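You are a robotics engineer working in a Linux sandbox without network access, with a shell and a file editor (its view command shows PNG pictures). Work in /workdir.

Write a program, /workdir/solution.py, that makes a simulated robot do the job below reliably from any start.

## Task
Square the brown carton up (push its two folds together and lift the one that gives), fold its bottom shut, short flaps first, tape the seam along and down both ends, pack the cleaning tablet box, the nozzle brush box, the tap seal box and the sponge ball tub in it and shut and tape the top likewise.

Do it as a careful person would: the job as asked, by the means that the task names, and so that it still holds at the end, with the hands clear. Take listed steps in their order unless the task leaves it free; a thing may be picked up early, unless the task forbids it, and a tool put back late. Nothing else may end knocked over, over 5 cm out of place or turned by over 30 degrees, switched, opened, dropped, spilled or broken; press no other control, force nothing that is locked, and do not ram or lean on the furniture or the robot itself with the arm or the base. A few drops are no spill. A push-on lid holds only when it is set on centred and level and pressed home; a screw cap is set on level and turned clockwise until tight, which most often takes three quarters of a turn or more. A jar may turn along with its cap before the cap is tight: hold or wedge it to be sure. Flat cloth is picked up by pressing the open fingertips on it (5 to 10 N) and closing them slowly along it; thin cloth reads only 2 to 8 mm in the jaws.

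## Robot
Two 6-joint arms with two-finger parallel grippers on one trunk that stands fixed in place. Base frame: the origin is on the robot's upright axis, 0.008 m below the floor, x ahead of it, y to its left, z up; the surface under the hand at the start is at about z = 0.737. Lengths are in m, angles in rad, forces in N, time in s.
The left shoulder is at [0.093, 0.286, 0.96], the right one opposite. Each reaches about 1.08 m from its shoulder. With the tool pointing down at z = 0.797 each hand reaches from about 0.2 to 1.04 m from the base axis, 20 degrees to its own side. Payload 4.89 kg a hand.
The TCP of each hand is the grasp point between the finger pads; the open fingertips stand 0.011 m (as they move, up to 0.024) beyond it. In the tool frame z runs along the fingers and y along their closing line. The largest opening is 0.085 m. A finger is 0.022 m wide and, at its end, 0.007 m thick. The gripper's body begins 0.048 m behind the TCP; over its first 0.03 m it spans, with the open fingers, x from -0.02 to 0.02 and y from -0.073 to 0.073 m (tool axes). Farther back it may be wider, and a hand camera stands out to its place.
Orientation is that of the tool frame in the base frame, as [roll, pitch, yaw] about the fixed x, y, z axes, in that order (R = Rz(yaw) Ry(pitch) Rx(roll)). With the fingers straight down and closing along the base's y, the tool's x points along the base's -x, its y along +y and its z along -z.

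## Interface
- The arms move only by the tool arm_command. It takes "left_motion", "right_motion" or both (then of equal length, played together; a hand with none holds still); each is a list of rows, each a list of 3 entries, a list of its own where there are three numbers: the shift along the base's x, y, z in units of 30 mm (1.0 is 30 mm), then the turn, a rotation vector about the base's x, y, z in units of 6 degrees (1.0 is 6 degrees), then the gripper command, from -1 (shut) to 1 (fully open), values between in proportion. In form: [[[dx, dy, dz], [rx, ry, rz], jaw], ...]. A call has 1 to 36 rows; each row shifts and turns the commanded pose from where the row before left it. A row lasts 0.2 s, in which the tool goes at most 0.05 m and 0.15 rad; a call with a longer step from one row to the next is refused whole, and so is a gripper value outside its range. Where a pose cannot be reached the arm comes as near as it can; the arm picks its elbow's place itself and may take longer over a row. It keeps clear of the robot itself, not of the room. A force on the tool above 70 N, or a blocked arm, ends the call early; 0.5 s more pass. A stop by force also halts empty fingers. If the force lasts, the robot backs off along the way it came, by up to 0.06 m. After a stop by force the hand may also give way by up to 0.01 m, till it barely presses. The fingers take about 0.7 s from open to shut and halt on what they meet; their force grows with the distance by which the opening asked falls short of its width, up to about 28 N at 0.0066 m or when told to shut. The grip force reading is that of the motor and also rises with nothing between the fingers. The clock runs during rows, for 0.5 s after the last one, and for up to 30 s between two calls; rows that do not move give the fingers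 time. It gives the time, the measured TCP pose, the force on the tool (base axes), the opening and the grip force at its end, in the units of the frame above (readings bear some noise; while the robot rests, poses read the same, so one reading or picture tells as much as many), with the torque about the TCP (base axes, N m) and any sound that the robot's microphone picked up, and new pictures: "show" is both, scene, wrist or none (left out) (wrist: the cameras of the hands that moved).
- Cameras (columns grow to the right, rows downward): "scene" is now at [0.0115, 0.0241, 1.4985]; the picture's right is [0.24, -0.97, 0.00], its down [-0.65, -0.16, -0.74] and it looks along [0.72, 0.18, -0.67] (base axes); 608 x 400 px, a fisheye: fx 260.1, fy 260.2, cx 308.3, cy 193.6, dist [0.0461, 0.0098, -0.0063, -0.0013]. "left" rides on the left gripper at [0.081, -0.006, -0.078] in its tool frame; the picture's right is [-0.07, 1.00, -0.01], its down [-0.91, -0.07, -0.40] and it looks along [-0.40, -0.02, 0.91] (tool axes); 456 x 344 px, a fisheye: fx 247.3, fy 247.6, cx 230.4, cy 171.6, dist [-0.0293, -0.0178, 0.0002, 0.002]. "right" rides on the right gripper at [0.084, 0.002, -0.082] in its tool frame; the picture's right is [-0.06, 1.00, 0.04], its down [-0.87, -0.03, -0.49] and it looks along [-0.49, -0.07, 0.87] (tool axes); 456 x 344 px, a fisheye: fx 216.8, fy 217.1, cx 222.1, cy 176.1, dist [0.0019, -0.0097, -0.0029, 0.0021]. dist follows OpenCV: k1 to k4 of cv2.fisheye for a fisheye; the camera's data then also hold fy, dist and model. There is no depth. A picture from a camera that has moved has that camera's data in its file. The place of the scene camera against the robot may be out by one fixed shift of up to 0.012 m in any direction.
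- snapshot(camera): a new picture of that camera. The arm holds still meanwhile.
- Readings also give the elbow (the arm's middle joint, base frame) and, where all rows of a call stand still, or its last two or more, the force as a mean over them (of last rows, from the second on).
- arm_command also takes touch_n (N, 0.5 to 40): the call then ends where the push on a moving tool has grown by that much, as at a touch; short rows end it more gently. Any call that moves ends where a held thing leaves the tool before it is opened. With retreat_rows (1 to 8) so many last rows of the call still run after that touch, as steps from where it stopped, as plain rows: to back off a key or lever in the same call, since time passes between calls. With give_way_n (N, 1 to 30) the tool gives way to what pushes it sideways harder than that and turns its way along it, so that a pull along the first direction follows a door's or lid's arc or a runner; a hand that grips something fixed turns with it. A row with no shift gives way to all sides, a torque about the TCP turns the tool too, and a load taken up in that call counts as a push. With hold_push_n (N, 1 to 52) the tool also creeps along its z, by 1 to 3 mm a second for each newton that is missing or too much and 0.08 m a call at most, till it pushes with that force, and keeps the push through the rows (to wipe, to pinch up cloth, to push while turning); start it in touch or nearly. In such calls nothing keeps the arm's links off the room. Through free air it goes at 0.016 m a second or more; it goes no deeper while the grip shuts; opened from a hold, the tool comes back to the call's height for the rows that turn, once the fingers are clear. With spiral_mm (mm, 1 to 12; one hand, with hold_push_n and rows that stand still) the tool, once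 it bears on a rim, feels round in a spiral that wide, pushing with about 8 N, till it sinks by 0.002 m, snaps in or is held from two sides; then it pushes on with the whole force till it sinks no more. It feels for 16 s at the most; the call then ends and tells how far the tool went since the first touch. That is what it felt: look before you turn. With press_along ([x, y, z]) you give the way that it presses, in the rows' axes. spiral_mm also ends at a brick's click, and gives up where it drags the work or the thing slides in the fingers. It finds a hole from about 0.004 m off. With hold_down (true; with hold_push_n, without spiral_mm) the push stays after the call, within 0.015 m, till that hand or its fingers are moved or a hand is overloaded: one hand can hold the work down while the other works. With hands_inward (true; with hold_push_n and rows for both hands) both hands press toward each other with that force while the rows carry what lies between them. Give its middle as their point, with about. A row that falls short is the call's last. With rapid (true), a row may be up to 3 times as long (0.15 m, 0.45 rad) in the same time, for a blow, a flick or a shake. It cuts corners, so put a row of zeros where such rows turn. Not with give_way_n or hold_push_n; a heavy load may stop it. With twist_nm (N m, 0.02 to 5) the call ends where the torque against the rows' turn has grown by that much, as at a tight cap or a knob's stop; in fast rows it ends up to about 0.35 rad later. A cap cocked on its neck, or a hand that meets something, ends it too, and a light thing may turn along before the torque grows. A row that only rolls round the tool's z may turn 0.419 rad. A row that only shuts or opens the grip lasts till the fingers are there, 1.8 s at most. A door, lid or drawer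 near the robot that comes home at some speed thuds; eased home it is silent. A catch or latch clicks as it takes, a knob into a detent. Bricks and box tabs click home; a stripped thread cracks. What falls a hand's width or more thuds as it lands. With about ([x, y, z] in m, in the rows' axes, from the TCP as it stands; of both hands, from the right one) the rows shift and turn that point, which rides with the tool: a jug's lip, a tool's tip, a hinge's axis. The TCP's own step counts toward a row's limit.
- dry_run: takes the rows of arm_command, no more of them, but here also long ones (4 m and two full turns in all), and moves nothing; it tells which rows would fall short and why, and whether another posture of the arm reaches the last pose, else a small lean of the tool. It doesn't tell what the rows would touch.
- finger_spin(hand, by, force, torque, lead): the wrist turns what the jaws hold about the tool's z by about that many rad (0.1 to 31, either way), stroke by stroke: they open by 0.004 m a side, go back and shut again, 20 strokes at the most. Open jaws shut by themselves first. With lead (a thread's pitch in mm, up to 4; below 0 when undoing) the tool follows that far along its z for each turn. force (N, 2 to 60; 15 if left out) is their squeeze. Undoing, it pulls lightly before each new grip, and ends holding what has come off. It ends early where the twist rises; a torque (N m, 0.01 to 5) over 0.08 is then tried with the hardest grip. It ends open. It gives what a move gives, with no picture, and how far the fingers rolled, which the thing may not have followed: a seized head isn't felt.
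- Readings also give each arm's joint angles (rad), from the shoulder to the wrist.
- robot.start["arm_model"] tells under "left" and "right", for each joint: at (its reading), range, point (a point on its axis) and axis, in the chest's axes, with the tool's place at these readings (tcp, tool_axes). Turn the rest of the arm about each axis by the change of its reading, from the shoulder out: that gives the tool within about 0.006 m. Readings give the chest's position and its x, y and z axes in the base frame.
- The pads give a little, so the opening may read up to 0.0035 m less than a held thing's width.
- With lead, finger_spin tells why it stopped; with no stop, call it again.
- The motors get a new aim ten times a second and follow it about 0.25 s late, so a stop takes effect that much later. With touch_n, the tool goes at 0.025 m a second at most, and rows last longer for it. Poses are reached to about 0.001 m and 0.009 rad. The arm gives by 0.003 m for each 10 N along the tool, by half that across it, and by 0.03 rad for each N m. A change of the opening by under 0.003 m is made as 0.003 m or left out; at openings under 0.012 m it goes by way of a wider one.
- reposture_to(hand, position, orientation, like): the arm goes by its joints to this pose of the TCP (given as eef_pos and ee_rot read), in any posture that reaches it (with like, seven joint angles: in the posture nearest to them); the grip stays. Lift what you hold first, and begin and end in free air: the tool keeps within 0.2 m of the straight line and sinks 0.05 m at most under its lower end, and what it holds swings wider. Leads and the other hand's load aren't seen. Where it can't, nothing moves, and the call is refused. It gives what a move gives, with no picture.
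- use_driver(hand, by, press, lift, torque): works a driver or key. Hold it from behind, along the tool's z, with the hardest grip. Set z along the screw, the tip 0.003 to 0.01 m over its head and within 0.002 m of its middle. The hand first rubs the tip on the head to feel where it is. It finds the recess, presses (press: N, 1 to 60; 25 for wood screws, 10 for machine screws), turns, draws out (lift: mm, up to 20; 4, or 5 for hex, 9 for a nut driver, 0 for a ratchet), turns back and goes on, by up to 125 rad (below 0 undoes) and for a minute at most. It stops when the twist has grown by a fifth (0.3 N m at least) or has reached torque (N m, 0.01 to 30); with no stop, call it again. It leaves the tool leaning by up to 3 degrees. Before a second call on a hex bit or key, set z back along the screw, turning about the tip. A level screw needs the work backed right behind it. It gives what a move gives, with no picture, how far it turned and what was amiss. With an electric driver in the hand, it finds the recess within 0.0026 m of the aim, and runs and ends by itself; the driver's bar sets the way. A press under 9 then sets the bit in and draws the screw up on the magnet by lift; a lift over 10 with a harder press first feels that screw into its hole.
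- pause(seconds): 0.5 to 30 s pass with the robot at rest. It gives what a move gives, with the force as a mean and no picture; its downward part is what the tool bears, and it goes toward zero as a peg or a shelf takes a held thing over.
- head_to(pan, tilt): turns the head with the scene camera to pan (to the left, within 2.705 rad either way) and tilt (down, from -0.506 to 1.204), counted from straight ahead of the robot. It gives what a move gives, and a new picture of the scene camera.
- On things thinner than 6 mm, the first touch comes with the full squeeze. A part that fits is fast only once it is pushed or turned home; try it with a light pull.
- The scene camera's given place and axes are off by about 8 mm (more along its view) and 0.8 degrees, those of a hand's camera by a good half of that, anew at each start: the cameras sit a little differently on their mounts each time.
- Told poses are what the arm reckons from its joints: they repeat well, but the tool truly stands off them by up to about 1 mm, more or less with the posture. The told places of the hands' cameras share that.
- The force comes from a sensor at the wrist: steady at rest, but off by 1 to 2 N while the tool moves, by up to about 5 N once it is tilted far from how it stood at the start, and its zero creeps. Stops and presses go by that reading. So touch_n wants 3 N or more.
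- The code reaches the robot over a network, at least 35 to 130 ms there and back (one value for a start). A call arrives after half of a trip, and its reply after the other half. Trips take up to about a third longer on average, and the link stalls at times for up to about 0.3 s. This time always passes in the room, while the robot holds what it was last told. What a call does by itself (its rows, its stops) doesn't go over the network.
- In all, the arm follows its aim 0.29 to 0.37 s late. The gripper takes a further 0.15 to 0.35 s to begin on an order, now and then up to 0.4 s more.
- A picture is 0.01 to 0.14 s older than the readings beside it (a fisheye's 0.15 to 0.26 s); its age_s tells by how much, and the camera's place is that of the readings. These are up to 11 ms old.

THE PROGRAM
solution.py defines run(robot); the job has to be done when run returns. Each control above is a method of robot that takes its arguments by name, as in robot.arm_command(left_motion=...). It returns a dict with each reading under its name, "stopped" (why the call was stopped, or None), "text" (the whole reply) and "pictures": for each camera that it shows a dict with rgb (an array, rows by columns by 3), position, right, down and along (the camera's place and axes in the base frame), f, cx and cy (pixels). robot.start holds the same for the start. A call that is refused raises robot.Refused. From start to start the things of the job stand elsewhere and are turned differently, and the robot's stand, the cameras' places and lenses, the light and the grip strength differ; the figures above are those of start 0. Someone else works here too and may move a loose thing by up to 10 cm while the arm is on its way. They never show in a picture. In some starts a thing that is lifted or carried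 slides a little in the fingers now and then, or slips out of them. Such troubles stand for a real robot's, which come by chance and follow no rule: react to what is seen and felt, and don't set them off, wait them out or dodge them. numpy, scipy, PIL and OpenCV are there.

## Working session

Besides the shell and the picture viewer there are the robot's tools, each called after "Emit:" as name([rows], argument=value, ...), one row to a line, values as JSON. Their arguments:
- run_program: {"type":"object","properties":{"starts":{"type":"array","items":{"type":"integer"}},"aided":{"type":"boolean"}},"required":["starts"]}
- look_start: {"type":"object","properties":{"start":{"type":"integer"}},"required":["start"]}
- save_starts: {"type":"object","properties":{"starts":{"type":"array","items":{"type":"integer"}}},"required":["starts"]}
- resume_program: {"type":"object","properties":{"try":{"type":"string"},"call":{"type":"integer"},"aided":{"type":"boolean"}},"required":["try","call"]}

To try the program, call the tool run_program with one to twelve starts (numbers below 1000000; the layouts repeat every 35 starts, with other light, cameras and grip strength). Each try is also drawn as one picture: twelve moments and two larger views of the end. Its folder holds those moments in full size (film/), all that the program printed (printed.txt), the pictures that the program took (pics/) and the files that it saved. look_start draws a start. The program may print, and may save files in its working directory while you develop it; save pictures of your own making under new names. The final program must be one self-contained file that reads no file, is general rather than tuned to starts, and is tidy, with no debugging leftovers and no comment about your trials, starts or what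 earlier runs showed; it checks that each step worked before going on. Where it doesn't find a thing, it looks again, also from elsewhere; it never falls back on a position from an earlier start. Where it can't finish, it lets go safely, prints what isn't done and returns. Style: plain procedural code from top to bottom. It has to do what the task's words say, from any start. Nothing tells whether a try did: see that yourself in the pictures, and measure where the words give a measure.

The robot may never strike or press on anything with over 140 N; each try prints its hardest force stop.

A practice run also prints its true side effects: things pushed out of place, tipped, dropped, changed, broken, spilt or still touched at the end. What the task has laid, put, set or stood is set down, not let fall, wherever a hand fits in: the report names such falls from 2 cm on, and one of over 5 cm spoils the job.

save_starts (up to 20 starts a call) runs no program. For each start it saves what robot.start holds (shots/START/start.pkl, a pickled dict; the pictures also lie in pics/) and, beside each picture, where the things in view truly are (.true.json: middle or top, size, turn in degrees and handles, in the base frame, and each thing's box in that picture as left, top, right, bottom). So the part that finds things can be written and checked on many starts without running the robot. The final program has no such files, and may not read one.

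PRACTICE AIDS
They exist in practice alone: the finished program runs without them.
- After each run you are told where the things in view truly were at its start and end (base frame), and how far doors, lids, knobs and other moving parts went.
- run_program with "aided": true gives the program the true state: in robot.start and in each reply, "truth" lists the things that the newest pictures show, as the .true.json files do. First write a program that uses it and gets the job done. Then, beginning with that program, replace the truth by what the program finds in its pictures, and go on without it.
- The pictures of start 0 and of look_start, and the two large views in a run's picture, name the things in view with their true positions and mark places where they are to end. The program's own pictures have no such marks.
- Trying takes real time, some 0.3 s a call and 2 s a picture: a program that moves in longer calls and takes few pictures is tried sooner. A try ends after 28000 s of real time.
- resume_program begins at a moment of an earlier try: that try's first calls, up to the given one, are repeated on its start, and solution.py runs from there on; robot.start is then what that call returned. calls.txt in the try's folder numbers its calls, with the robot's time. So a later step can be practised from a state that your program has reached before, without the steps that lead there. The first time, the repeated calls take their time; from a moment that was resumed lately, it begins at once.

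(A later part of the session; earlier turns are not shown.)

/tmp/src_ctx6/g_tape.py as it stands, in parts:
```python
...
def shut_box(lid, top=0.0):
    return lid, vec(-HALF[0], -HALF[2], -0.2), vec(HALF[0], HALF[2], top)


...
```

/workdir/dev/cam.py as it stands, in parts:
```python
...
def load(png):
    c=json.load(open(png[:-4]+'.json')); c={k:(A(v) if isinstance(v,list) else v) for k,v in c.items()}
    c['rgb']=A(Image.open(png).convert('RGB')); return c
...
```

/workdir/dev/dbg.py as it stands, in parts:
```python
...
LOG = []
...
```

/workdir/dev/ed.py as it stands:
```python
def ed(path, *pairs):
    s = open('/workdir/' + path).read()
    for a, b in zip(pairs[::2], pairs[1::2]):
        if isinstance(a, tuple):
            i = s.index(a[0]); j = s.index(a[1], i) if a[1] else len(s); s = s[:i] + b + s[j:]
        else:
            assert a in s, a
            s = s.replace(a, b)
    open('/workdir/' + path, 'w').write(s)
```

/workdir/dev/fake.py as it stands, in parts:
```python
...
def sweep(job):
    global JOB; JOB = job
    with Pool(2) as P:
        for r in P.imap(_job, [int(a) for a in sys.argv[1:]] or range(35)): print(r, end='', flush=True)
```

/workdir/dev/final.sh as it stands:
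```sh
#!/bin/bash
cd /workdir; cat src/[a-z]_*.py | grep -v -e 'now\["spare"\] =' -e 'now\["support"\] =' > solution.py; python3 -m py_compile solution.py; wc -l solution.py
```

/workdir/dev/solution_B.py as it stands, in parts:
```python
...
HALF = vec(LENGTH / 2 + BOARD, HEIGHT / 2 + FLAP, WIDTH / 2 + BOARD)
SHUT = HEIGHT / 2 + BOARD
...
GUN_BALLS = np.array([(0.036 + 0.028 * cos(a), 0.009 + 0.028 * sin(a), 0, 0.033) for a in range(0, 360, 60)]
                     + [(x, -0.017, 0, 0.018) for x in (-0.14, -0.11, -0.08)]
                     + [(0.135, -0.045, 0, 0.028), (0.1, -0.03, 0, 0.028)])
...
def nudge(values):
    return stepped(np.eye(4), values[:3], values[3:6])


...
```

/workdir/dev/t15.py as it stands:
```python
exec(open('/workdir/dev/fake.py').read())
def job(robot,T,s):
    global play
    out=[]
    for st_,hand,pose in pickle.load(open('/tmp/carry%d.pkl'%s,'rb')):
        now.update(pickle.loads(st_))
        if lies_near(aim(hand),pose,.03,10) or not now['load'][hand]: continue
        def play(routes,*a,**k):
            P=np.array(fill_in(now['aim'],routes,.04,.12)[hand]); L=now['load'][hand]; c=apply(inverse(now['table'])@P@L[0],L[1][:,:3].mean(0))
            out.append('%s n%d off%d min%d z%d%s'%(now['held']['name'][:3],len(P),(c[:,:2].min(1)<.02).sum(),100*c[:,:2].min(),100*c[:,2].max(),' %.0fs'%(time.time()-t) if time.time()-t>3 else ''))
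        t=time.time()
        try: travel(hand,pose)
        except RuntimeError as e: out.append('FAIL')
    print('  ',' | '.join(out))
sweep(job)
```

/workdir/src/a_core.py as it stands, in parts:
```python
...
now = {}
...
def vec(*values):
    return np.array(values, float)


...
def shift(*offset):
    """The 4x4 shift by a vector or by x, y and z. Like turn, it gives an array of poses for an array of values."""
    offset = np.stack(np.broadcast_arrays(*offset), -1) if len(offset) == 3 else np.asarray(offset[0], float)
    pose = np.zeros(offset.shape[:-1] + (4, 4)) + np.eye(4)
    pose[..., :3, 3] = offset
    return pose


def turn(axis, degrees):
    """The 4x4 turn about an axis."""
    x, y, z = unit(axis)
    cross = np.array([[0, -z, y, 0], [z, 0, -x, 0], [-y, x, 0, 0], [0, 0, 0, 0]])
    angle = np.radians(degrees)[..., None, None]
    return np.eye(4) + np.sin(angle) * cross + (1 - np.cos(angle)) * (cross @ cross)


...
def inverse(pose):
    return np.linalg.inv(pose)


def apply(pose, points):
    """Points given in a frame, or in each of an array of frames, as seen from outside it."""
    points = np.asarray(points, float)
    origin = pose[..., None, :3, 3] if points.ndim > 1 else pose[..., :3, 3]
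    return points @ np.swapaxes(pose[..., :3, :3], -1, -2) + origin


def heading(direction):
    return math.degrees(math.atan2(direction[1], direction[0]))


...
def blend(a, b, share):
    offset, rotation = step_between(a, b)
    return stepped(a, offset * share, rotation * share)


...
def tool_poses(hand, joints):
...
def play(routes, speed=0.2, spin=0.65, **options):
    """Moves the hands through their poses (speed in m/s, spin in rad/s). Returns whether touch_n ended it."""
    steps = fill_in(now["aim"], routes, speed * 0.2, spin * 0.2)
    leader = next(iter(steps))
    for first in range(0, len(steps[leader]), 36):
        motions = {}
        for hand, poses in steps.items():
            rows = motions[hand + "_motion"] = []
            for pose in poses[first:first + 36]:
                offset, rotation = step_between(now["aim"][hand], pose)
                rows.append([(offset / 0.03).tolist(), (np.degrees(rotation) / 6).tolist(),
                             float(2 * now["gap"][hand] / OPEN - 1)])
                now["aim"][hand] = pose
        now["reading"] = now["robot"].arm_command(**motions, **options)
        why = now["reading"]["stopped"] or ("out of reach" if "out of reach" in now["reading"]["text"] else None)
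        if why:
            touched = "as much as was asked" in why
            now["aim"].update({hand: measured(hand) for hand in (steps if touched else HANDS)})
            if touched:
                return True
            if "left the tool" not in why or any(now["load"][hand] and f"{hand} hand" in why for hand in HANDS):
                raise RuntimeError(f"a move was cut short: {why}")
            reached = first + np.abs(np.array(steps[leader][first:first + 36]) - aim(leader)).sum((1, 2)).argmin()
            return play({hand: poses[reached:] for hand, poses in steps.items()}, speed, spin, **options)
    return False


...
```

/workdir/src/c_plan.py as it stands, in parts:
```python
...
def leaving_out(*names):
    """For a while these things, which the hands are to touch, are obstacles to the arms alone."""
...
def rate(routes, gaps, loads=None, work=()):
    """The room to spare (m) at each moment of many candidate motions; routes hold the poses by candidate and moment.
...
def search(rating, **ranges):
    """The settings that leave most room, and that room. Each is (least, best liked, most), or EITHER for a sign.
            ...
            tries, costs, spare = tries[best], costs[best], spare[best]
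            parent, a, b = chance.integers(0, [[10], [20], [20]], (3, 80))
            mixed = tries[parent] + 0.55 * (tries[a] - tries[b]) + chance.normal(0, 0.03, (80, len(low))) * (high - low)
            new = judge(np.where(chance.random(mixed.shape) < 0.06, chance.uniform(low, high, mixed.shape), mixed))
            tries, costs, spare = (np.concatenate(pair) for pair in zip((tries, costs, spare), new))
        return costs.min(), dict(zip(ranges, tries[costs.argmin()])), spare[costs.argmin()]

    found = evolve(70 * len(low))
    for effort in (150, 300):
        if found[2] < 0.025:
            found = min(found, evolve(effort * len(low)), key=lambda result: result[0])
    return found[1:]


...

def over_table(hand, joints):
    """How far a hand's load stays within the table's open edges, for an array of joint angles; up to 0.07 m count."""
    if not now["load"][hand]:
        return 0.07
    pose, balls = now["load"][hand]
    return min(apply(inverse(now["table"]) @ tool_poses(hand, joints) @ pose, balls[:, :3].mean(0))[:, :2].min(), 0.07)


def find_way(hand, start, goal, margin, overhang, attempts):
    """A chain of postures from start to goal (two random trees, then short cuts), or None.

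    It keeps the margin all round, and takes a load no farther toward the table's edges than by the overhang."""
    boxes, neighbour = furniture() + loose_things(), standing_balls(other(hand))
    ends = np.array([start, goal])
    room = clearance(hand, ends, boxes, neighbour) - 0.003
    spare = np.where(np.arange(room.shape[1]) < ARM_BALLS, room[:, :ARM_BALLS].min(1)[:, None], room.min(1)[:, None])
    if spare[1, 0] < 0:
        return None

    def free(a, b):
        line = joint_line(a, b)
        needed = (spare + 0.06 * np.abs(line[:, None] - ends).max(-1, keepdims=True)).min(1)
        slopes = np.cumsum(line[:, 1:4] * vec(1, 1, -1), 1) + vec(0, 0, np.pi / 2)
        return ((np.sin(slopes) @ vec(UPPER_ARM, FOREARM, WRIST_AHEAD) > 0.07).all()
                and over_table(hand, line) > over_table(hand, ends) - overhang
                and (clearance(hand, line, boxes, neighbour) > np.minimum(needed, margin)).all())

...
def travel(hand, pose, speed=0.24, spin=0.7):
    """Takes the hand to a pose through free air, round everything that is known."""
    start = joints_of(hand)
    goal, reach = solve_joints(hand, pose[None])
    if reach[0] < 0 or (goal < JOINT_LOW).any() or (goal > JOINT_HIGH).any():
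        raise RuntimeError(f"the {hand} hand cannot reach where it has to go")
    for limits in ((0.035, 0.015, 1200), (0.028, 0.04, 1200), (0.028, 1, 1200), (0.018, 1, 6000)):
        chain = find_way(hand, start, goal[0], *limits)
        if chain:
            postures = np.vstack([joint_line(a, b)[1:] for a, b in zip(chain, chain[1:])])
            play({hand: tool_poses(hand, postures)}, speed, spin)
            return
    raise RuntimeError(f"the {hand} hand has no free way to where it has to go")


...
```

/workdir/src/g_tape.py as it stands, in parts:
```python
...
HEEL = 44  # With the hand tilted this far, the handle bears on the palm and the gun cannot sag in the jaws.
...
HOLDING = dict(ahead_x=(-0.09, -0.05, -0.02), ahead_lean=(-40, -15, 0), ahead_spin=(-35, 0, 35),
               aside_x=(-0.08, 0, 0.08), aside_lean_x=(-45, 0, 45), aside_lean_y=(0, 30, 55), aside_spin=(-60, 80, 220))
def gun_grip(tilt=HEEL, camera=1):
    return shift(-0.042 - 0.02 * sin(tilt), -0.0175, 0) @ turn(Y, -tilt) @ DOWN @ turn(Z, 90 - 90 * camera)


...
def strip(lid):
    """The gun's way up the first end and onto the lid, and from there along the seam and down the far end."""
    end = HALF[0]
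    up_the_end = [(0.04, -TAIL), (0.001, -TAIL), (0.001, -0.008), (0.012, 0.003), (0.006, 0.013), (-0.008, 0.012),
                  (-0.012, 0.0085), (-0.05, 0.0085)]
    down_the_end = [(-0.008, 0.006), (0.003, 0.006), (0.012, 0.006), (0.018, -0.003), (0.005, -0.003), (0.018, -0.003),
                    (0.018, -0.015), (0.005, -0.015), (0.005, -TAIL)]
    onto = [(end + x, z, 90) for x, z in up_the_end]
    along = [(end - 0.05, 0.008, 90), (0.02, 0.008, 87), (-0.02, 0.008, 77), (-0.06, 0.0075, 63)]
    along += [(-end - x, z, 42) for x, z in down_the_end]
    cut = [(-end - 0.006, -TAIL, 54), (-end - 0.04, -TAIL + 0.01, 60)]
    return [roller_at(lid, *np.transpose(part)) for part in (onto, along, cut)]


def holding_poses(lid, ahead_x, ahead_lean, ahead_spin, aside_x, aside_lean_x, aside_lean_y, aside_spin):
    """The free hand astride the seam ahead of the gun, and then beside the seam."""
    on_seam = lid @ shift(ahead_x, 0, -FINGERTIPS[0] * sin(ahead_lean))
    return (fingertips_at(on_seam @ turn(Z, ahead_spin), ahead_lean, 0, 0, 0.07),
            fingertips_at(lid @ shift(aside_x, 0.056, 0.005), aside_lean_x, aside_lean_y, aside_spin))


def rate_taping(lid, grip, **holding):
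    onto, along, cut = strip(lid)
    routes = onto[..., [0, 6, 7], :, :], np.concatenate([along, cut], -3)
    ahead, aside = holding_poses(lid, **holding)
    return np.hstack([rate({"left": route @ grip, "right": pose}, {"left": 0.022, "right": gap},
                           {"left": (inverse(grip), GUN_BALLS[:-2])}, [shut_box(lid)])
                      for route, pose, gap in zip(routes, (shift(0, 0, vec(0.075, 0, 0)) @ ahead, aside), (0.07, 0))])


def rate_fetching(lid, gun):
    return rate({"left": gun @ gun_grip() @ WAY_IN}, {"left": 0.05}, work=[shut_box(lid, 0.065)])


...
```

```bash
cd /workdir; export OMP_NUM_THREADS=1 OPENBLAS_NUM_THREADS=1; L="0 3 5 8 11 14 17 20 23 26 29 34"
python3 - <<'E'
exec(open('dev/ed.py').read())
ed('src/c_plan.py',('def over_table','    boxes, neighbour ='),'''def load_sweep(hand, joints):
    """How far toward the table's two open edges and how high an array of joint angles takes the hand's load."""
    if not now["load"][hand]:
        return np.zeros(3)
    pose, balls = now["load"][hand]
    middles = apply(inverse(now["table"]) @ tool_poses(hand, joints) @ pose, balls[:, :3].mean(0))
    return np.maximum((middles * (Z - X - Y)).max(0), -0.07)


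def find_way(hand, start, goal, margin, leeway, attempts):
    """A chain of postures from start to goal (two random trees, then short cuts), or None.

    It keeps the margin all round, and it keeps a load low and over the table, with some leeway."""
''','and over_table(hand, line) > over_table(hand, ends) - overhang','and (load_sweep(hand, line) < load_sweep(hand, ends) + leeway * vec(1, 1, 2) + 0.1 * Z).all()',
'(0.028, 1, 1200)','(0.02, 0.08, 2400)')
E
python3 dev/t15.py $L | grep -v '^ *[0-9]' | sed 's/ off0//g; s/ n[0-9]* / /g'
cat > dev/t16.py <<'E'
exec(open('/workdir/dev/t13.py').read().split("    rest=on_table")[0]+'''
    r=np.random.default_rng(s); out=[]; print('  stand',np.round([*(inverse(now['table'])@now['stand'])[:2,3],heading((inverse(now['table'])@now['stand'])[:3,0])],3),round(LOG[0][1],3))
    now['things'].pop('gun')
    for k in range(8):
        lid=now['stand']@shift(*r.normal(0,.003,2),SHUT+(HALF[1],SHUT)[k//6])@turn(Z,r.normal(0,1.2)); grip=gun_grip()@nudge(np.r_[r.normal(0,.003,3),r.normal(0,.03,3)])
        with leaving_out('carton'): h,m=search(lambda **h: rate_taping(lid,grip,**h),**HOLDING)
        a=strip(lid)[1]@grip; mid=np.array([blend(p,q,.5) for p,q in zip(a,a[1:])])[None]
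        rate({'left':mid,'right':(shift(0,0,-.005)@holding_poses(lid,**h)[1])[None,None]},{'left':.022,'right':0},{'left':(inverse(grip),GUN_BALLS[:-2])}); v=now['spare'][-1]['both','arms']
        out.append('%d/%d@%d'%(m*1000,v.min()*1000,v.argmin()))
    print('  ',*out); LOG.clear()
sweep(job)''')
E
Q=.0101 python3 dev/t16.py 0 3 34 2 29 5 | cut -c1-220
```

```text
   car min11 z21 | gun off17 min-1 z26 | gun off23 min0 z43 4s | car min6 z26 | tap min8 z26 | spo min8 z27 | cle min13 z26 | noz min9 z25 | gun off3 min1 z23 | gun off88 min-15 z40 6s
   car min9 z27 | gun min4 z26 | gun min5 z34 | car min7 z19 | tap min4 z24 | cle min12 z24 | spo min9 z24 | noz min12 z22 | gun min4 z20 | gun min5 z32
   car min16 z27 | gun off34 min-3 z37 | gun min4 z39 | car min12 z24 | tap min10 z25 | cle min9 z27 | noz min19 z23 | spo min10 z28 | gun off24 min-2 z31 | gun min5 z28
   car min8 z30 | gun off21 min-1 z26 | gun min3 z42 | car min8 z21 | tap min6 z25 | spo min6 z26 | cle min13 z24 | noz min13 z24 | gun off10 min-1 z30 | gun min4 z26
   car min6 z26 | gun min5 z26 | gun min5 z36 | car min5 z24 | tap min6 z30 | cle min10 z25 | spo min11 z27 | noz min10 z27 | gun min5 z20 | gun min5 z33
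   car min11 z25 | gun min5 z33 | gun min2 z38 | car min8 z24 | cle min11 z24 | tap min9 z28 | spo min7 z24 | noz min11 z29 | gun min4 z24 | gun min5 z33
   car min11 z29 | gun min5 z26 | gun min5 z32 | car min8 z20 | cle min8 z23 | noz min11 z24 | tap min11 z25 | spo min9 z28 | gun min5 z20 | gun min5 z30
   car min11 z28 | gun min6 z26 | gun min5 z39 | car min7 z20 | tap min7 z24 | spo min9 z25 | cle min11 z31 | noz min11 z24 | gun min5 z20 | gun min5 z28
   car min11 z21 | gun min4 z26 | gun min5 z37 | car min7 z17 | tap min7 z24 | spo min10 z25 | cle min12 z23 | noz min10 z29 | gun min4 z19 | gun min4 z31
   car min11 z23 | gun min4 z26 | gun min4 z38 | car min6 z26 | tap min7 z25 | cle min11 z23 | spo min9 z27 | noz min11 z24 | gun min4 z20 | gun min5 z32
   car min7 z23 | gun off37 min-5 z29 | gun off21 min-1 z46 3s | car min7 z24 | tap min6 z25 | cle min13 z24 | spo min6 z30 | noz min13 z27 | gun off13 min-3 z23 | gun min5 z31
   car min7 z30 | gun off17 min-3 z27 | gun min3 z41 | car min9 z22 | tap min6 z29 | spo min6 z26 | cle min14 z24 | noz min14 z24 | gun off16 min-3 z34 | gun min5 z32
 0  (113s)
  stand [   0.112    0.3   -105.149] 0.017
   17/16@3 15/13@3 15/12@2 15/13@3 14/12@2 15/13@3 23/22@2 25/24@1
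 3  (98s)
  stand [   0.11     0.303 -101.323] 0.019
   25/23@3 18/19@2 20/20@3 16/17@2 16/16@2 19/15@2 24/23@2 29/27@3
34  (25s)
  stand [   0.11     0.3   -141.511] 0.038
   28/40@1 40/40@1 39/42@1 40/41@1 27/37@1 35/45@1 31/39@1 33/40@1
 2  (32s)
  stand [   0.113    0.3   -145.285] 0.045
   32/38@1 39/41@1 40/39@1 24/39@1 43/40@1 40/38@1 40/37@1 40/43@1
29  (33s)
  stand [   0.111    0.303 -139.528] 0.042
   40/39@0 40/42@0 41/41@0 41/40@0 41/43@0 24/38@0 40/39@0 40/38@0
 5  (24s)
  stand [   0.174    0.326 -160.   ] 0.04
   41/41@1 42/44@0 41/39@1 40/45@1 41/42@1 39/40@1 41/40@1 37/41@1
```

```bash
cd /workdir; python3 - <<'E'
exec(open('dev/ed.py').read())
ed('src/g_tape.py','(-0.02, 0.008, 77), (-0.06, 0.0075, 63)]','(-0.02, 0.008, 77), (-0.04, 0.008, 70),\n             (-0.06, 0.0075, 63), (-0.083, 0.007, 52.5)]')
E
grep -H -e 'left the tool' -e 'slipped' runs/0[6-9]*/printed.txt runs/10*/printed.txt | grep -i trouble | sed 's/printed.txt//; s/a move was cut short//; s/; the commanded.*//' | cut -c1-220; echo; cat runs/09[5-9]*/printed.txt runs/10[0-3]*/printed.txt | grep -o 'Trouble.*' | sed 's/row [0-9]*/row N/' | cut -c1-130 | sort | uniq -c | sort -rn
```

```text
runs/085_start10/:S6@219 [261] L38 <lambda>/tape_seam/draw_tape/play/play Trouble while taping the bottom: : stopped in row 5 (right hand): the held thing left the tool
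runs/098_start200/:Trouble while packing the goods: : stopped in row 1 (right hand): the held thing left the tool
runs/100_start200/:[324] L41 pack_next/<genexpr>/pack/take/play/play Trouble while packing the goods: : stopped in row 3 (right hand): the held thing left the tool
runs/100_start200/:[363] L46 pack_next/<genexpr>/pack/carry/travel/play/play Trouble while packing the goods: : stopped in row 18 (right hand): the held thing left the tool
runs/100_start214/:[366] L47 pack_next/<genexpr>/pack/carry/travel/play/play Trouble while packing the goods: : stopped in row 3 (left hand): the held thing left the tool
runs/100_start215/:S7@262 S8@294 S9@332 [341] L44 pack_next/<genexpr>/pack/take/play/play Trouble while packing the goods: : stopped in row 3 (left hand): the held thing left the tool
runs/100_start219/:S11@410 S12@434 S13@474 [485] L60 <lambda>/tape_seam/fetch_gun/take/play/play Trouble while taping the top: : stopped in row 3 (left hand): the held thing left the tool
runs/103_start245/:Trouble while taping the bottom: : stopped in row 7 (left hand): the held thing left the tool
runs/103_start256/:Trouble while packing the goods: : stopped in row 3 (right hand): the held thing left the tool
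runs/103_start262/:Trouble while packing the goods: : stopped in row 9 (right hand): the held thing left the tool
runs/108_start286/:S4@117 S5@136 S6@181 [238] L31 <lambda>/tape_seam/put/carry/travel/play/set_gaps/play/play/play Trouble while taping the bottom: : stopped in row 1 (left hand): the held thing left the tool

     10 Trouble while packing the goods: the sponge ball tub has moved
      7 Trouble while packing the goods: something is in the way of the tap seal box
      5 Trouble while taping the bottom: there is no room to slide the gun
      5 Trouble while packing the goods: a move was cut short: stopped in row N (right hand): the held thing left the tool; the commanded 
      4 Trouble while putting the tape gun back: the gun does not lie where it should
      4 Trouble while packing the goods: the left hand has met something on its way to the tap seal box
      4 Trouble while folding the top: a flap has not stayed folded
      3 Trouble while taping the top: the tape does not lie along the seam and down both ends
      3 Trouble while packing the goods: the cleaning tablet box has moved
      2 Trouble while taping the bottom: there is no room to tape the seam
      2 Trouble while packing the goods: the left hand has missed the sponge ball tub
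      2 Trouble while packing the goods: the left hand feels nothing where it should press
      2 Trouble while packing the goods: a move was cut short: stopped in row N (left hand): the held thing left the tool; the commanded p
      1 Trouble while turning the carton over: the right hand has met something on its way to the carton
      1 Trouble while taping the top: the gun has moved
      1 Trouble while taping the top: the carton is nowhere to be seen
      1 Trouble while taping the top: a move was cut short: stopped in row N (left hand): the held thing left the tool; the commanded pose
      1 Trouble while taping the bottom: a move was cut short: stopped in row N (left hand): the held thing left the tool; the commanded p
      1 Trouble while packing the goods: the tap seal box has moved
      1 Trouble while packing the goods: the right hand feels nothing where it should press
      1 Trouble while packing the goods: the nozzle brush box has moved
      1 Trouble while folding the top: the carton has moved
      1 Trouble while folding the top: a move was cut short: stopped in row N (right hand): the force on the tool passed its limit at 88 N
      1 Trouble while folding the top: a move was cut short: stopped in row N (right hand): the force on the tool passed its limit at 75 N
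      1 Trouble while folding the top: a move was cut short: stopped in row N (left hand): the force on the tool passed its limit at 84 N 
      1 Trouble while folding the top: a move was cut short: stopped in row N (left hand): the force on the tool passed its limit at 81 N 
      1 Trouble while finding the things: a move was cut short: stopped in row N (right hand): the force on the tool passed its limit at 8
```

```bash
cd /workdir; export OMP_NUM_THREADS=1 OPENBLAS_NUM_THREADS=1; dev/final.sh; awk 'length>120' solution.py; diff dev/solution_B.py solution.py | grep '^>' | cut -c3-; SEED=4 Q=.012 timeout 540 python3 dev/t11.py 0 1 3 7 10 13 18 22 | grep -v 'plan pack' | cut -c1-150
```

```text
2076 solution.py
                "held": None, "things": {}, "left out": (), "packed": {}, "taped": set(),
def load_sweep(hand, joints):
    """How far toward the table's two open edges and how high an array of joint angles takes the hand's load."""
    if not now["load"][hand]:
        return np.zeros(3)
    pose, balls = now["load"][hand]
    middles = apply(inverse(now["table"]) @ tool_poses(hand, joints) @ pose, balls[:, :3].mean(0))
    return np.maximum((middles * (Z - X - Y)).max(0), -0.07)


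def find_way(hand, start, goal, margin, leeway, attempts):
    """A chain of postures from start to goal (two random trees, then short cuts), or None.

    It keeps the margin all round, and it keeps a load low and over the table, with some leeway."""
    boxes, neighbour = furniture() + loose_things(), standing_balls(other(hand))
                and (load_sweep(hand, line) < load_sweep(hand, ends) + leeway * vec(1, 1, 2) + 0.1 * Z).all()
    for limits in ((0.035, 0.015, 1200), (0.028, 0.04, 1200), (0.02, 0.08, 2400), (0.018, 1, 6000)):
        chain = find_way(hand, start, goal[0], *limits)
        if chain:
            postures = np.vstack([joint_line(a, b)[1:] for a, b in zip(chain, chain[1:])])
            play({hand: tool_poses(hand, postures)}, speed, spin)
            return
    raise RuntimeError(f"the {hand} hand has no free way to where it has to go")
BY_HANDLE = dict(side=EITHER, camera=EITHER, tilt=(0, 15, 35), lag=(-2, 0, 2))
    along = [(end - 0.05, 0.008, 90), (0.02, 0.008, 87), (-0.02, 0.008, 77), (-0.04, 0.008, 70),
             (-0.06, 0.0075, 63), (-0.083, 0.007, 52.5)]
def gun_route(place, tilt, camera, lag):
    """The hand's route down to the gun's handle, along with it to a place and up again."""
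    way = sliding("gun", *place, 2 ** lag)[..., [0, *range(7), 6], :, :]
    return way @ shift(0, 0, 0.011 * cos(2 * tilt)) @ gun_grip(tilt, camera) @ WAY_IN[[0, *[1] * 7, 0]]
def rate_gun_route(place, side, **settings):
    room = room_along(sliding("gun", *place, 2 ** settings["lag"]), GUN_BALLS)
    return np.hstack([rate_either(side, gun_route(place, **settings), 0.05), np.maximum(room / 6 + 0.025, ROOM_NEEDED)])


def slide_gun(*place):
    """Takes the gun by its handle and draws it over the table to a place."""
        chosen = choose("slide the gun", lambda **settings: rate_gun_route(place, **settings), **BY_HANDLE)
    close_on("gun", hand, gun_route(place, **chosen), HANDLE)
    poses = shift(0, 0, 0.001) @ gun_route(place, **chosen)[1:-1]
def retrieve_gun(rest):
    """Carries a gun that has strayed back to its rest. If no hand has room for that, it is slid and turned first."""
    def rate_carrying(gun, carrier):
        return rate_move(carrier, gun, gun_grip(HEEL + 0 * carrier), rest, 0.05)

    def rate_place(x, y, yaw, carrier, **settings):
        return np.hstack([rate_gun_route((x, y, yaw), **settings), room_along(sliding("gun", x, y, yaw), GUN_BALLS),
                          rate_carrying(on_table(x, y, yaw, GUN_HEIGHT), carrier)])

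    with leaving_out("gun"):
        chosen, spare = search(lambda carrier: rate_carrying(place_of("gun"), carrier), carrier=EITHER)
    if spare < ROOM_NEEDED:
        x, y, yaw, _ = table_place("gun")
        with leaving_out("gun"):
            chosen = choose("take the gun", rate_place, x=(0.08, x, 0.4), y=(0.1, y, 0.7), yaw=yaw + vec(-170, 0, 170),
                            carrier=EITHER, **BY_HANDLE)
        slide_gun(chosen["x"], chosen["y"], chosen["yaw"])
    hand = hand_on(chosen["carrier"])
    make_way(other(hand), np.array([place_of("gun"), rest]) @ gun_grip() @ STAND_OFF)
    take("gun", hand, gun_grip(), 0.05, HANDLE, GUN_BALLS)
    put(rest)
    see("gun")


        now["taped"].remove(end)
    rest = on_table(*now["gun's rest"], GUN_HEIGHT)
    if np.linalg.norm((place_of("carton") - rest)[:2, 3]) < 0.22:
        stand_up(end)
    if not lies_near(place_of("gun"), rest, 0.025, 12):
        retrieve_gun(rest)
    if end not in now["taped"]:
        grip = fetch_gun(lid_frame())
        draw_tape(end, grip)
        now["taped"].add(end)
        make_way("right", [rest @ grip @ STAND_OFF, aim("left")])
        put(rest)
        for thing in dict.fromkeys(("carton", name)):
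            see(thing)
 0 40 39 34 40 32 40 33 40 40 22 40 31 19 35 40 35 35 40 34 40 40 40 28 40 30 39 37 34 39 40 40 37 40 40 31 40 19 38 19 40 40 40 40 25 40 36 40 33 34 
  [223] model: ['arms -0.002'] travel 252
 1 40 40 32 40 34 40 33 40 40 27 36 36 27 38 40 38 38 40 37 40 40 39 28 40 32 40 39 38 40 39 40 38 40 40 -2 40 40 -2 40 -2 40 38 35 40 25 40 30 40 39 
 3 40 39 33 40 32 40 33 40 40 22 40 31 7 38 40 38 38 40 37 40 40 40 27 40 32 39 33 40 40 40 40 37 40 40 33 40 40 40 1 40 40 40 24 40 32 39 33 39 40 40
  plan plan  0.007@1/20 side=-1 twist=-1 camer=1 sway=5 roll=1 about=1 along=0.01 slant=-22 | 4l.things=0.007@1
 7 40 40 32 33 40 33 40 34 40 40 29 40 39 -123 35 40 35 35 40 31 40 40 40 28 40 33 40 40 40 40 39 40 40 17 40 40 33 40 40 40 40 40 0 40 40 40 25 40 29
  plan plan  -0.124@11/20 side=1 twist=-1 camer=1 sway=7 roll=1 about=1 along=-0.02 slant=-23 | 4l.reach=-0.124@11
10 40 40 40 40 40 33 40 33 40 40 40 40 37 37 36 10 38 40 38 38 40 37 40 40 40 28 40 37 40 39 30 37 40 40 40 39 40 40 37 40 38 36 40 40 25 40 36 40 39 
  plan plan  0.010@14/20 side=1 twist=-1 camer=1 sway=1 roll=1 about=1 along=-0.00 slant=-13 | 3r.reach=0.014@0
13 40 39 33 40 33 40 34 40 40 34 40 28 -88 36 40 36 37 40 34 40 40 40 28 40 35 40 40 39 40 40 40 31 31 40 40 29 40 40 40 40 -43 40 40 40 23 40 35 40 4
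  plan plan  -0.089@11/20 side=1 twist=-1 camer=1 sway=1 roll=1 about=1 along=-0.01 slant=-4 | 4l.reach=-0.089@11
18 40 40 33 33 40 33 40 34 40 40 33 39 32 40 -9 35 40 35 35 40 30 40 40 40 28 40 33 40 28 40 40 40 35 40 33 31 40 40 36 40 31 40 22 40 40 40 40 22 40 
  plan plan  -0.009@6/20 side=1 twist=-1 camer=1 sway=30 roll=1 about=1 along=-0.01 slant=-44 | 4r.room=-0.009@6
22 40 40 34 33 40 39 40 40 40 40 21 40 30 40 38 38 38 40 37 40 39 28 40 21 40 40 40 40 40 38 40 22 37 40 40 30 40 39 40 22 40 40 40 40 22 40 21 40 40 
```

```bash
cd /workdir; export OMP_NUM_THREADS=1 OPENBLAS_NUM_THREADS=1; python3 - <<'E'
exec(open('dev/ed.py').read())
ed('src/g_tape.py','gun_grip(HEEL + 0 * carrier)','gun_grip(np.full_like(carrier, HEEL))',
('    routes = onto[..., [0, 6, 7]','def rate_fetching'),'''    routes = onto[..., [0, 6, 7, 7], :, :], np.concatenate([onto[..., 7:, :, :], along, cut, cut[..., 1:, :, :]], -3)
    ahead, aside = holding_poses(lid, **holding)
    poses = shift(0, 0, vec(0.075, 0, 0, 0.03)) @ ahead, shift(0, 0, np.r_[0.03, [0] * 17, 0.04]) @ aside
    return np.hstack([rate({"left": route @ grip, "right": pose}, {"left": 0.022, "right": gap},
                           {"left": (inverse(grip), GUN_BALLS[:-2])}, [shut_box(lid)])
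                      for route, pose, gap in zip(routes, poses, (0.07, 0))])


''')
E
sed -i 's/range(8)/range(5,7)/' dev/t16.py; for s in 1 2; do SEED=$s Q=.02 python3 dev/t16.py 0 3 | cut -c1-260; done
```

```text
 0  (49s)
  stand [   0.112    0.3   -119.152] 0.027
   25/42@0 33/42@0
 3  (28s)
  stand [   0.11     0.3   -122.311] 0.027
   36/53@0 38/48@0
 0 9 (43s)
  plan lay_out_work  0.010@26/47 x=0.11 y=0.30 yaw=-121 ahead=-0.07 ahead=-6 ahead=-18 aside=0.07 aside=45 aside=47 aside=55 | 0b.arms=0.010@2 2b.arms=0.010@2
  FAIL there is no room to work on the carton ['job:11', 'lay_out_work:75', 'choose:177']
 3  (16s)
  stand [   0.11     0.3   -124.024] 0.028
   36/51@0 39/46@0
```

```bash
cd /workdir; export OMP_NUM_THREADS=1 OPENBLAS_NUM_THREADS=1; python3 - <<'E'
exec(open('dev/ed.py').read())
ed('src/c_plan.py','for effort in (150, 300):','for effort in (150, 300) * (1 + len(low) // 7):')
E
for s in 1 2 3; do SEED=$s Q=.03 python3 dev/t16.py 0 > /tmp/a$s.log & SEED=1$s Q=.03 python3 dev/t16.py 0 > /tmp/b$s.log; wait; done; cat /tmp/[ab][123].log | cut -c1-200
```

```text
 0  (49s)
  plan lay_out_work  0.027@5/47 x=0.11 y=0.30 yaw=-119 ahead=-0.02 ahead=-20 ahead=-35 aside=0.08 aside=45 aside=50 aside=64 | 0b.arms=0.030@2 1b.arms=0.027@0 2r.reach=0.030@0 2b.arms=0.030@2 3b.arms=
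  stand [   0.112    0.3   -119.152] 0.027
  plan job gun 0.025@0/23 ahead=-0.04 ahead=-16 ahead=-35 aside=0.08 aside=45 aside=44 aside=78 | 0r.reach=0.025@0 0b.arms=0.027@2 1b.arms=0.027@0
   25/42@0 33/42@0
 0  (101s)
  plan lay_out_work  0.014@24/47 x=0.11 y=0.30 yaw=-120 ahead=-0.07 ahead=-8 ahead=-22 aside=0.08 aside=40 aside=37 aside=77 | 0b.arms=0.018@2 2r.reach=0.014@0 2b.arms=0.018@2
  stand [   0.112    0.3   -120.432] 0.014
  plan job gun 0.023@14/23 ahead=-0.03 ahead=-20 ahead=-35 aside=0.08 aside=43 aside=48 aside=89 | 0r.reach=0.025@0 1l.reach=0.023@10
   23/46@0 34/43@0
 0  (100s)
  plan lay_out_work  0.024@5/47 x=0.11 y=0.30 yaw=-122 ahead=-0.05 ahead=-13 ahead=-33 aside=0.07 aside=42 aside=41 aside=70 | 1b.arms=0.024@0 2r.reach=0.026@0 3l.reach=0.024@10 3b.arms=0.024@0
  stand [   0.111    0.3   -121.823] 0.024
  plan job gun 0.010@14/23 ahead=-0.04 ahead=-17 ahead=-35 aside=0.08 aside=39 aside=48 aside=100 | 1l.reach=0.010@10 1l.joints=0.010@10
   10/49@0 34/45@0
 0  (105s)
  plan lay_out_work  0.015@10/47 x=0.11 y=0.30 yaw=-107 ahead=-0.04 ahead=-16 ahead=-35 aside=0.00 aside=-18 aside=23 aside=123 | 0b.arms=0.018@2 1b.arms=0.015@5 2r.reach=0.015@0 2b.arms=0.018@2 3b.ar
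  stand [   0.112    0.3   -107.16 ] 0.015
  plan job gun 0.016@9/23 ahead=-0.02 ahead=-19 ahead=-32 aside=-0.02 aside=-13 aside=23 aside=53 | 0r.reach=0.018@0 0b.arms=0.018@2 1b.arms=0.016@5
  plan job gun 0.026@4/23 ahead=-0.03 ahead=-21 ahead=-32 aside=-0.07 aside=-6 aside=28 aside=56 | 0b.arms=0.028@2 1r.room=0.026@0 1r.reach=0.028@18 1b.arms=0.027@5
   15/14@4 25/25@4
 0  (101s)
  plan lay_out_work  0.024@24/47 x=0.11 y=0.30 yaw=-121 ahead=-0.04 ahead=-16 ahead=-31 aside=0.08 aside=36 aside=39 aside=92 | 2r.reach=0.024@0
  stand [   0.11     0.3   -120.594] 0.024
  plan job gun 0.023@14/23 ahead=-0.02 ahead=-21 ahead=-35 aside=0.08 aside=40 aside=45 aside=84 | 0r.reach=0.025@0 1l.reach=0.023@10
   23/43@0 34/41@0
 0  (69s)
  plan lay_out_work  0.030@5/47 x=0.11 y=0.30 yaw=-121 ahead=-0.03 ahead=-18 ahead=-35 aside=0.08 aside=36 aside=39 aside=126 | 0b.arms=0.031@2 1b.arms=0.030@0 2r.reach=0.031@0 2b.arms=0.031@2 3l.reac
  stand [   0.111    0.3   -121.143] 0.03
  plan job gun 0.017@14/23 ahead=-0.03 ahead=-20 ahead=-34 aside=0.08 aside=41 aside=49 aside=79 | 0r.reach=0.019@0 1l.reach=0.017@10
   17/48@0 34/46@0
```

```bash
cd /workdir; dev/final.sh; awk 'length>120' solution.py; python3 -m pyflakes solution.py 2>/dev/null | head; cp solution.py dev/solution_C.py; export OMP_NUM_THREADS=1 OPENBLAS_NUM_THREADS=1; (SEED=5 Q=.012 nohup python3 dev/t11.py > /tmp/s4.log 2>&1 &)
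```

```text
2077 solution.py
```

Emit:
run_program(starts=[280,282,283,285,290,293,298,302,306,307,309,314], aided=false)

```text
start 280: the program ran to its end; ended at 1436 s after 514 calls; force stops 0; side effects: none; picture: runs/109_start280/film.png
truly, at the start (base frame, m): cleaning tablet box middle [1.011, 0.286, 0.753], turned 15.0 degrees; brown carton inside top [0.724, 0.173, 0.816], turned -110.0 degrees; nozzle brush box middle [0.868, 0.459, 0.75], turned 39.0 degrees; tap seal box middle [0.88, 0.358, 0.75], turned 59.0 degrees; sponge ball tub middle [0.955, 0.416, 0.757], turned 86.0 degrees; brown carton right bottom flap middle [0.623, 0.013, 0.742], turned to -0.0 degrees (shut 90.0, open 0.0); brown carton back bottom flap middle [0.631, 0.047, 0.748], turned to 0.0 degrees (shut 90.0, open 0.0); red tape gun middle [0.659, -0.168, 0.766], turned -2.0 degrees; brown carton back wall middle [0.715, 0.017, 0.748], turned to 178.0 degrees (shut 90.0, open 0.0); brown carton back top flap middle [0.798, -0.014, 0.748], turned to 0.0 degrees (shut 90.0, open 0.0); brown carton front bottom flap middle [0.683, 0.188, 0.739], turned to 0.0 degrees (shut 90.0, open 0.0); brown carton left bottom flap middle [0.698, 0.219, 0.746], turned to 0.0 degrees (shut 90.0, open 0.0); brown carton left wall middle [0.778, 0.19, 0.746], turned to 2.0 degrees (shut 90.0, open 0.0); brown carton left top flap middle [0.858, 0.161, 0.746], turned to 0.0 degrees (shut 90.0, open 0.0)
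truly, at the end (base frame, m): brown carton middle [0.752, 0.211, 0.79], turned 27.0 degrees; red tape gun middle [0.66, -0.165, 0.766], turned -2.0 degrees; brown carton left wall middle [0.687, 0.091, 0.79], turned to 90.4 degrees (shut 90.0, open 0.0); brown carton back wall middle [0.821, 0.074, 0.79], turned to 89.6 degrees (shut 90.0, open 0.0); brown carton back top flap middle [0.804, 0.108, 0.84], turned to 90.3 degrees (shut 90.0, open 0.0); brown carton back bottom flap middle [0.804, 0.108, 0.739], turned to 90.0 degrees (shut 90.0, open 0.0); brown carton front top flap middle [0.77, 0.177, 0.84], turned to 90.3 degrees (shut 90.0, open 0.0); brown carton right top flap middle [0.852, 0.177, 0.837], turned to 90.0 degrees (shut 90.0, open 0.0)
truly, parts that move: brown carton right bottom flap turns from 90 (shut) to 0 (open) degrees: -0 at the start, -0 to 149.7 on the way, 89.7 at the end; brown carton back bottom flap turns from 90 (shut) to 0 (open) degrees: 0 at the start, -1.8 to 90.3 on the way, 90 at the end; brown carton back wall turns from 90 (shut) to 0 (open) degrees: 178 at the start, 45 to 178 on the way, 89.6 at the end; brown carton back top flap turns from 90 (shut) to 0 (open) degrees: 0 at the start, -40.3 to 90.3 on the way, 90.3 at the end; brown carton front bottom flap turns from 90 (shut) to 0 (open) degrees: 0 at the start, 0 to 90.4 on the way, 90 at the end; brown carton left bottom flap turns from 90 (shut) to 0 (open) degrees: 0 at the start, 0 to 149.2 on the way, 89.7 at the end; brown carton left wall turns from 90 (shut) to 0 (open) degrees: 2 at the start, 2 to 135 on the way, 90.4 at the end; brown carton left top flap turns from 90 (shut) to 0 (open) degrees: 0 at the start, 0 to 111.7 on the way, 90 at the end
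The carton is packed and taped.

start 282: the program ran to its end; ended at 1564 s after 552 calls; force stops 0; side effects: none; picture: runs/109_start282/film.png
truly, at the start (base frame, m): cleaning tablet box middle [0.759, 0.341, 0.739], turned -10.0 degrees; brown carton inside top [0.699, 0.149, 0.802], turned -122.0 degrees; nozzle brush box middle [0.892, 0.363, 0.736], turned 138.0 degrees; tap seal box middle [0.861, 0.222, 0.736], turned -34.0 degrees; sponge ball tub middle [0.7, 0.465, 0.742], turned 95.0 degrees; brown carton back wall middle [0.657, -0.002, 0.734], turned to 178.0 degrees (shut 90.0, open 0.0); brown carton back top flap middle [0.733, -0.049, 0.734], turned to 0.0 degrees (shut 90.0, open 0.0); red tape gun middle [0.504, -0.163, 0.752], turned -22.0 degrees; brown carton back bottom flap middle [0.582, 0.045, 0.734], turned to 0.0 degrees (shut 90.0, open 0.0); brown carton front top flap middle [0.812, 0.078, 0.725], turned to 0.0 degrees (shut 90.0, open 0.0); brown carton front bottom flap middle [0.661, 0.172, 0.725], turned to 0.0 degrees (shut 90.0, open 0.0); brown carton left wall middle [0.755, 0.155, 0.732], turned to 2.0 degrees (shut 90.0, open 0.0); brown carton left top flap middle [0.827, 0.11, 0.732], turned to 0.0 degrees (shut 90.0, open 0.0); brown carton left bottom flap middle [0.683, 0.2, 0.732], turned to 0.0 degrees (shut 90.0, open 0.0); carton leaflet middle [0.98, -0.052, 0.856], turned -116.0 degrees
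truly, at the end (base frame, m): brown carton middle [0.645, 0.209, 0.776], turned 6.0 degrees; brown carton inside top [0.654, 0.133, 0.731], turned 6.0 degrees; red tape gun middle [0.506, -0.16, 0.752], turned -21.0 degrees; brown carton left wall middle [0.543, 0.121, 0.776], turned to 89.8 degrees (shut 90.0, open 0.0); brown carton back wall middle [0.662, 0.057, 0.776], turned to 90.3 degrees (shut 90.0, open 0.0); brown carton left top flap middle [0.581, 0.125, 0.823], turned to 90.0 degrees (shut 90.0, open 0.0); brown carton back top flap middle [0.658, 0.095, 0.826], turned to 90.3 degrees (shut 90.0, open 0.0); brown carton back bottom flap middle [0.658, 0.095, 0.725], turned to 90.0 degrees (shut 90.0, open 0.0); brown carton front top flap middle [0.649, 0.172, 0.826], turned to 90.3 degrees (shut 90.0, open 0.0); brown carton right top flap middle [0.727, 0.141, 0.823], turned to 90.0 degrees (shut 90.0, open 0.0); brown carton right wall middle [0.765, 0.145, 0.776], turned to 89.8 degrees (shut 90.0, open 0.0)
truly, parts that move: brown carton back wall turns from 90 (shut) to 0 (open) degrees: 178 at the start, 45 to 178 on the way, 90.3 at the end; brown carton back top flap turns from 90 (shut) to 0 (open) degrees: 0 at the start, -40.8 to 90.3 on the way, 90.3 at the end; brown carton back bottom flap turns from 90 (shut) to 0 (open) degrees: 0 at the start, -2.1 to 90.4 on the way, 90 at the end; brown carton front top flap turns from 90 (shut) to 0 (open) degrees: 0 at the start, -41.4 to 91.7 on the way, 90.3 at the end; brown carton front bottom flap turns from 90 (shut) to 0 (open) degrees: 0 at the start, 0 to 90.4 on the way, 90 at the end; brown carton left wall turns from 90 (shut) to 0 (open) degrees: 2 at the start, 2 to 135 on the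 way, 89.8 at the end; brown carton left top flap turns from 90 (shut) to 0 (open) degrees: 0 at the start, 0 to 112.1 on the way, 90 at the end; brown carton left bottom flap turns from 90 (shut) to 0 (open) degrees: 0 at the start, 0 to 149.2 on the way, 89.7 at the end
The carton is packed and taped.

start 283: the program ran to its end; ended at 1504 s after 542 calls; force stops 0; side effects: none; picture: runs/109_start283/film.png
truly, at the start (base frame, m): cleaning tablet box middle [0.824, 0.355, 0.738], turned -162.0 degrees; brown carton inside top [0.704, 0.207, 0.801], turned -124.0 degrees; nozzle brush box middle [1.026, 0.304, 0.735], turned 156.0 degrees; tap seal box middle [0.822, 0.511, 0.735], turned -113.0 degrees; sponge ball tub middle [0.907, 0.414, 0.742], turned -101.0 degrees; red tape gun middle [0.583, -0.136, 0.752], turned 18.0 degrees; brown carton right bottom flap middle [0.567, 0.076, 0.727], turned to -0.0 degrees (shut 90.0, open 0.0); brown carton back wall middle [0.657, 0.058, 0.734], turned to 178.0 degrees (shut 90.0, open 0.0); brown carton back bottom flap middle [0.584, 0.108, 0.734], turned to 0.0 degrees (shut 90.0, open 0.0); brown carton back top flap middle [0.73, 0.008, 0.734], turned to 0.0 degrees (shut 90.0, open 0.0); brown carton front bottom flap middle [0.668, 0.232, 0.725], turned to 0.0 degrees (shut 90.0, open 0.0); brown carton front top flap middle [0.815, 0.132, 0.725], turned to 0.0 degrees (shut 90.0, open 0.0); brown carton left bottom flap middle [0.691, 0.258, 0.731], turned to 0.0 degrees (shut 90.0, open 0.0); brown carton left wall middle [0.761, 0.211, 0.731], turned to 2.0 degrees (shut 90.0, open 0.0); brown carton left top flap middle [0.831, 0.163, 0.731], turned to 0.0 degrees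 (shut 90.0, open 0.0)
truly, at the end (base frame, m): brown carton middle [0.769, 0.086, 0.775], turned -157.0 degrees; red tape gun middle [0.584, -0.134, 0.752], turned 18.0 degrees; brown carton right wall middle [0.635, 0.114, 0.775], turned to 89.9 degrees (shut 90.0, open 0.0); brown carton right top flap middle [0.671, 0.128, 0.822], turned to 90.0 degrees (shut 90.0, open 0.0); brown carton front top flap middle [0.754, 0.122, 0.826], turned to 90.3 degrees (shut 90.0, open 0.0); brown carton front bottom flap middle [0.754, 0.122, 0.725], turned to 90.0 degrees (shut 90.0, open 0.0); brown carton back top flap middle [0.723, 0.193, 0.826], turned to 90.3 degrees (shut 90.0, open 0.0); brown carton back wall middle [0.708, 0.228, 0.775], turned to 90.1 degrees (shut 90.0, open 0.0)
truly, parts that move: brown carton right bottom flap turns from 90 (shut) to 0 (open) degrees: -0 at the start, -0 to 149.2 on the way, 89.7 at the end; brown carton back wall turns from 90 (shut) to 0 (open) degrees: 178 at the start, 45 to 178 on the way, 90.1 at the end; brown carton back bottom flap turns from 90 (shut) to 0 (open) degrees: 0 at the start, -2.2 to 90.3 on the way, 90 at the end; brown carton back top flap turns from 90 (shut) to 0 (open) degrees: 0 at the start, -42.5 to 91.7 on the way, 90.3 at the end; brown carton front bottom flap turns from 90 (shut) to 0 (open) degrees: 0 at the start, 0 to 90.3 on the way, 90 at the end; brown carton front top flap turns from 90 (shut) to 0 (open) degrees: 0 at the start, -40.2 to 90.3 on the way, 90.3 at the end; brown carton left bottom flap turns from 90 (shut) to 0 (open) degrees: 0 at the start, 0 to 148.7 on the way, 89.7 at the end; brown carton left wall turns from 90 (shut) to 0 (open) degrees: 2 at the start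, 2 to 135 on the way, 89.9 at the end
Trouble while packing the goods: the sponge ball tub has moved
The carton is packed and taped.

start 285: the program ran to its end; ended at 1450 s after 530 calls; force stops 0; side effects: none; picture: runs/109_start285/film.png
truly, at the start (base frame, m): cleaning tablet box middle [0.466, 0.623, 0.754], turned 176.0 degrees; brown carton inside top [0.588, 0.356, 0.816], turned -111.0 degrees; nozzle brush box middle [0.734, 0.552, 0.751], turned -166.0 degrees; tap seal box middle [0.6, 0.556, 0.751], turned -105.0 degrees; sponge ball tub middle [0.718, 0.636, 0.755], turned -29.0 degrees; red tape gun middle [0.501, 0.025, 0.766], turned -57.0 degrees; brown carton back wall middle [0.576, 0.2, 0.748], turned to 178.0 degrees (shut 90.0, open 0.0); brown carton back bottom flap middle [0.493, 0.231, 0.748], turned to 0.0 degrees (shut 90.0, open 0.0); brown carton back top flap middle [0.659, 0.168, 0.748], turned to 0.0 degrees (shut 90.0, open 0.0); brown carton left bottom flap middle [0.562, 0.403, 0.746], turned to 0.0 degrees (shut 90.0, open 0.0); brown carton front bottom flap middle [0.546, 0.371, 0.739], turned to 0.0 degrees (shut 90.0, open 0.0); brown carton left wall middle [0.642, 0.373, 0.746], turned to 2.0 degrees (shut 90.0, open 0.0)
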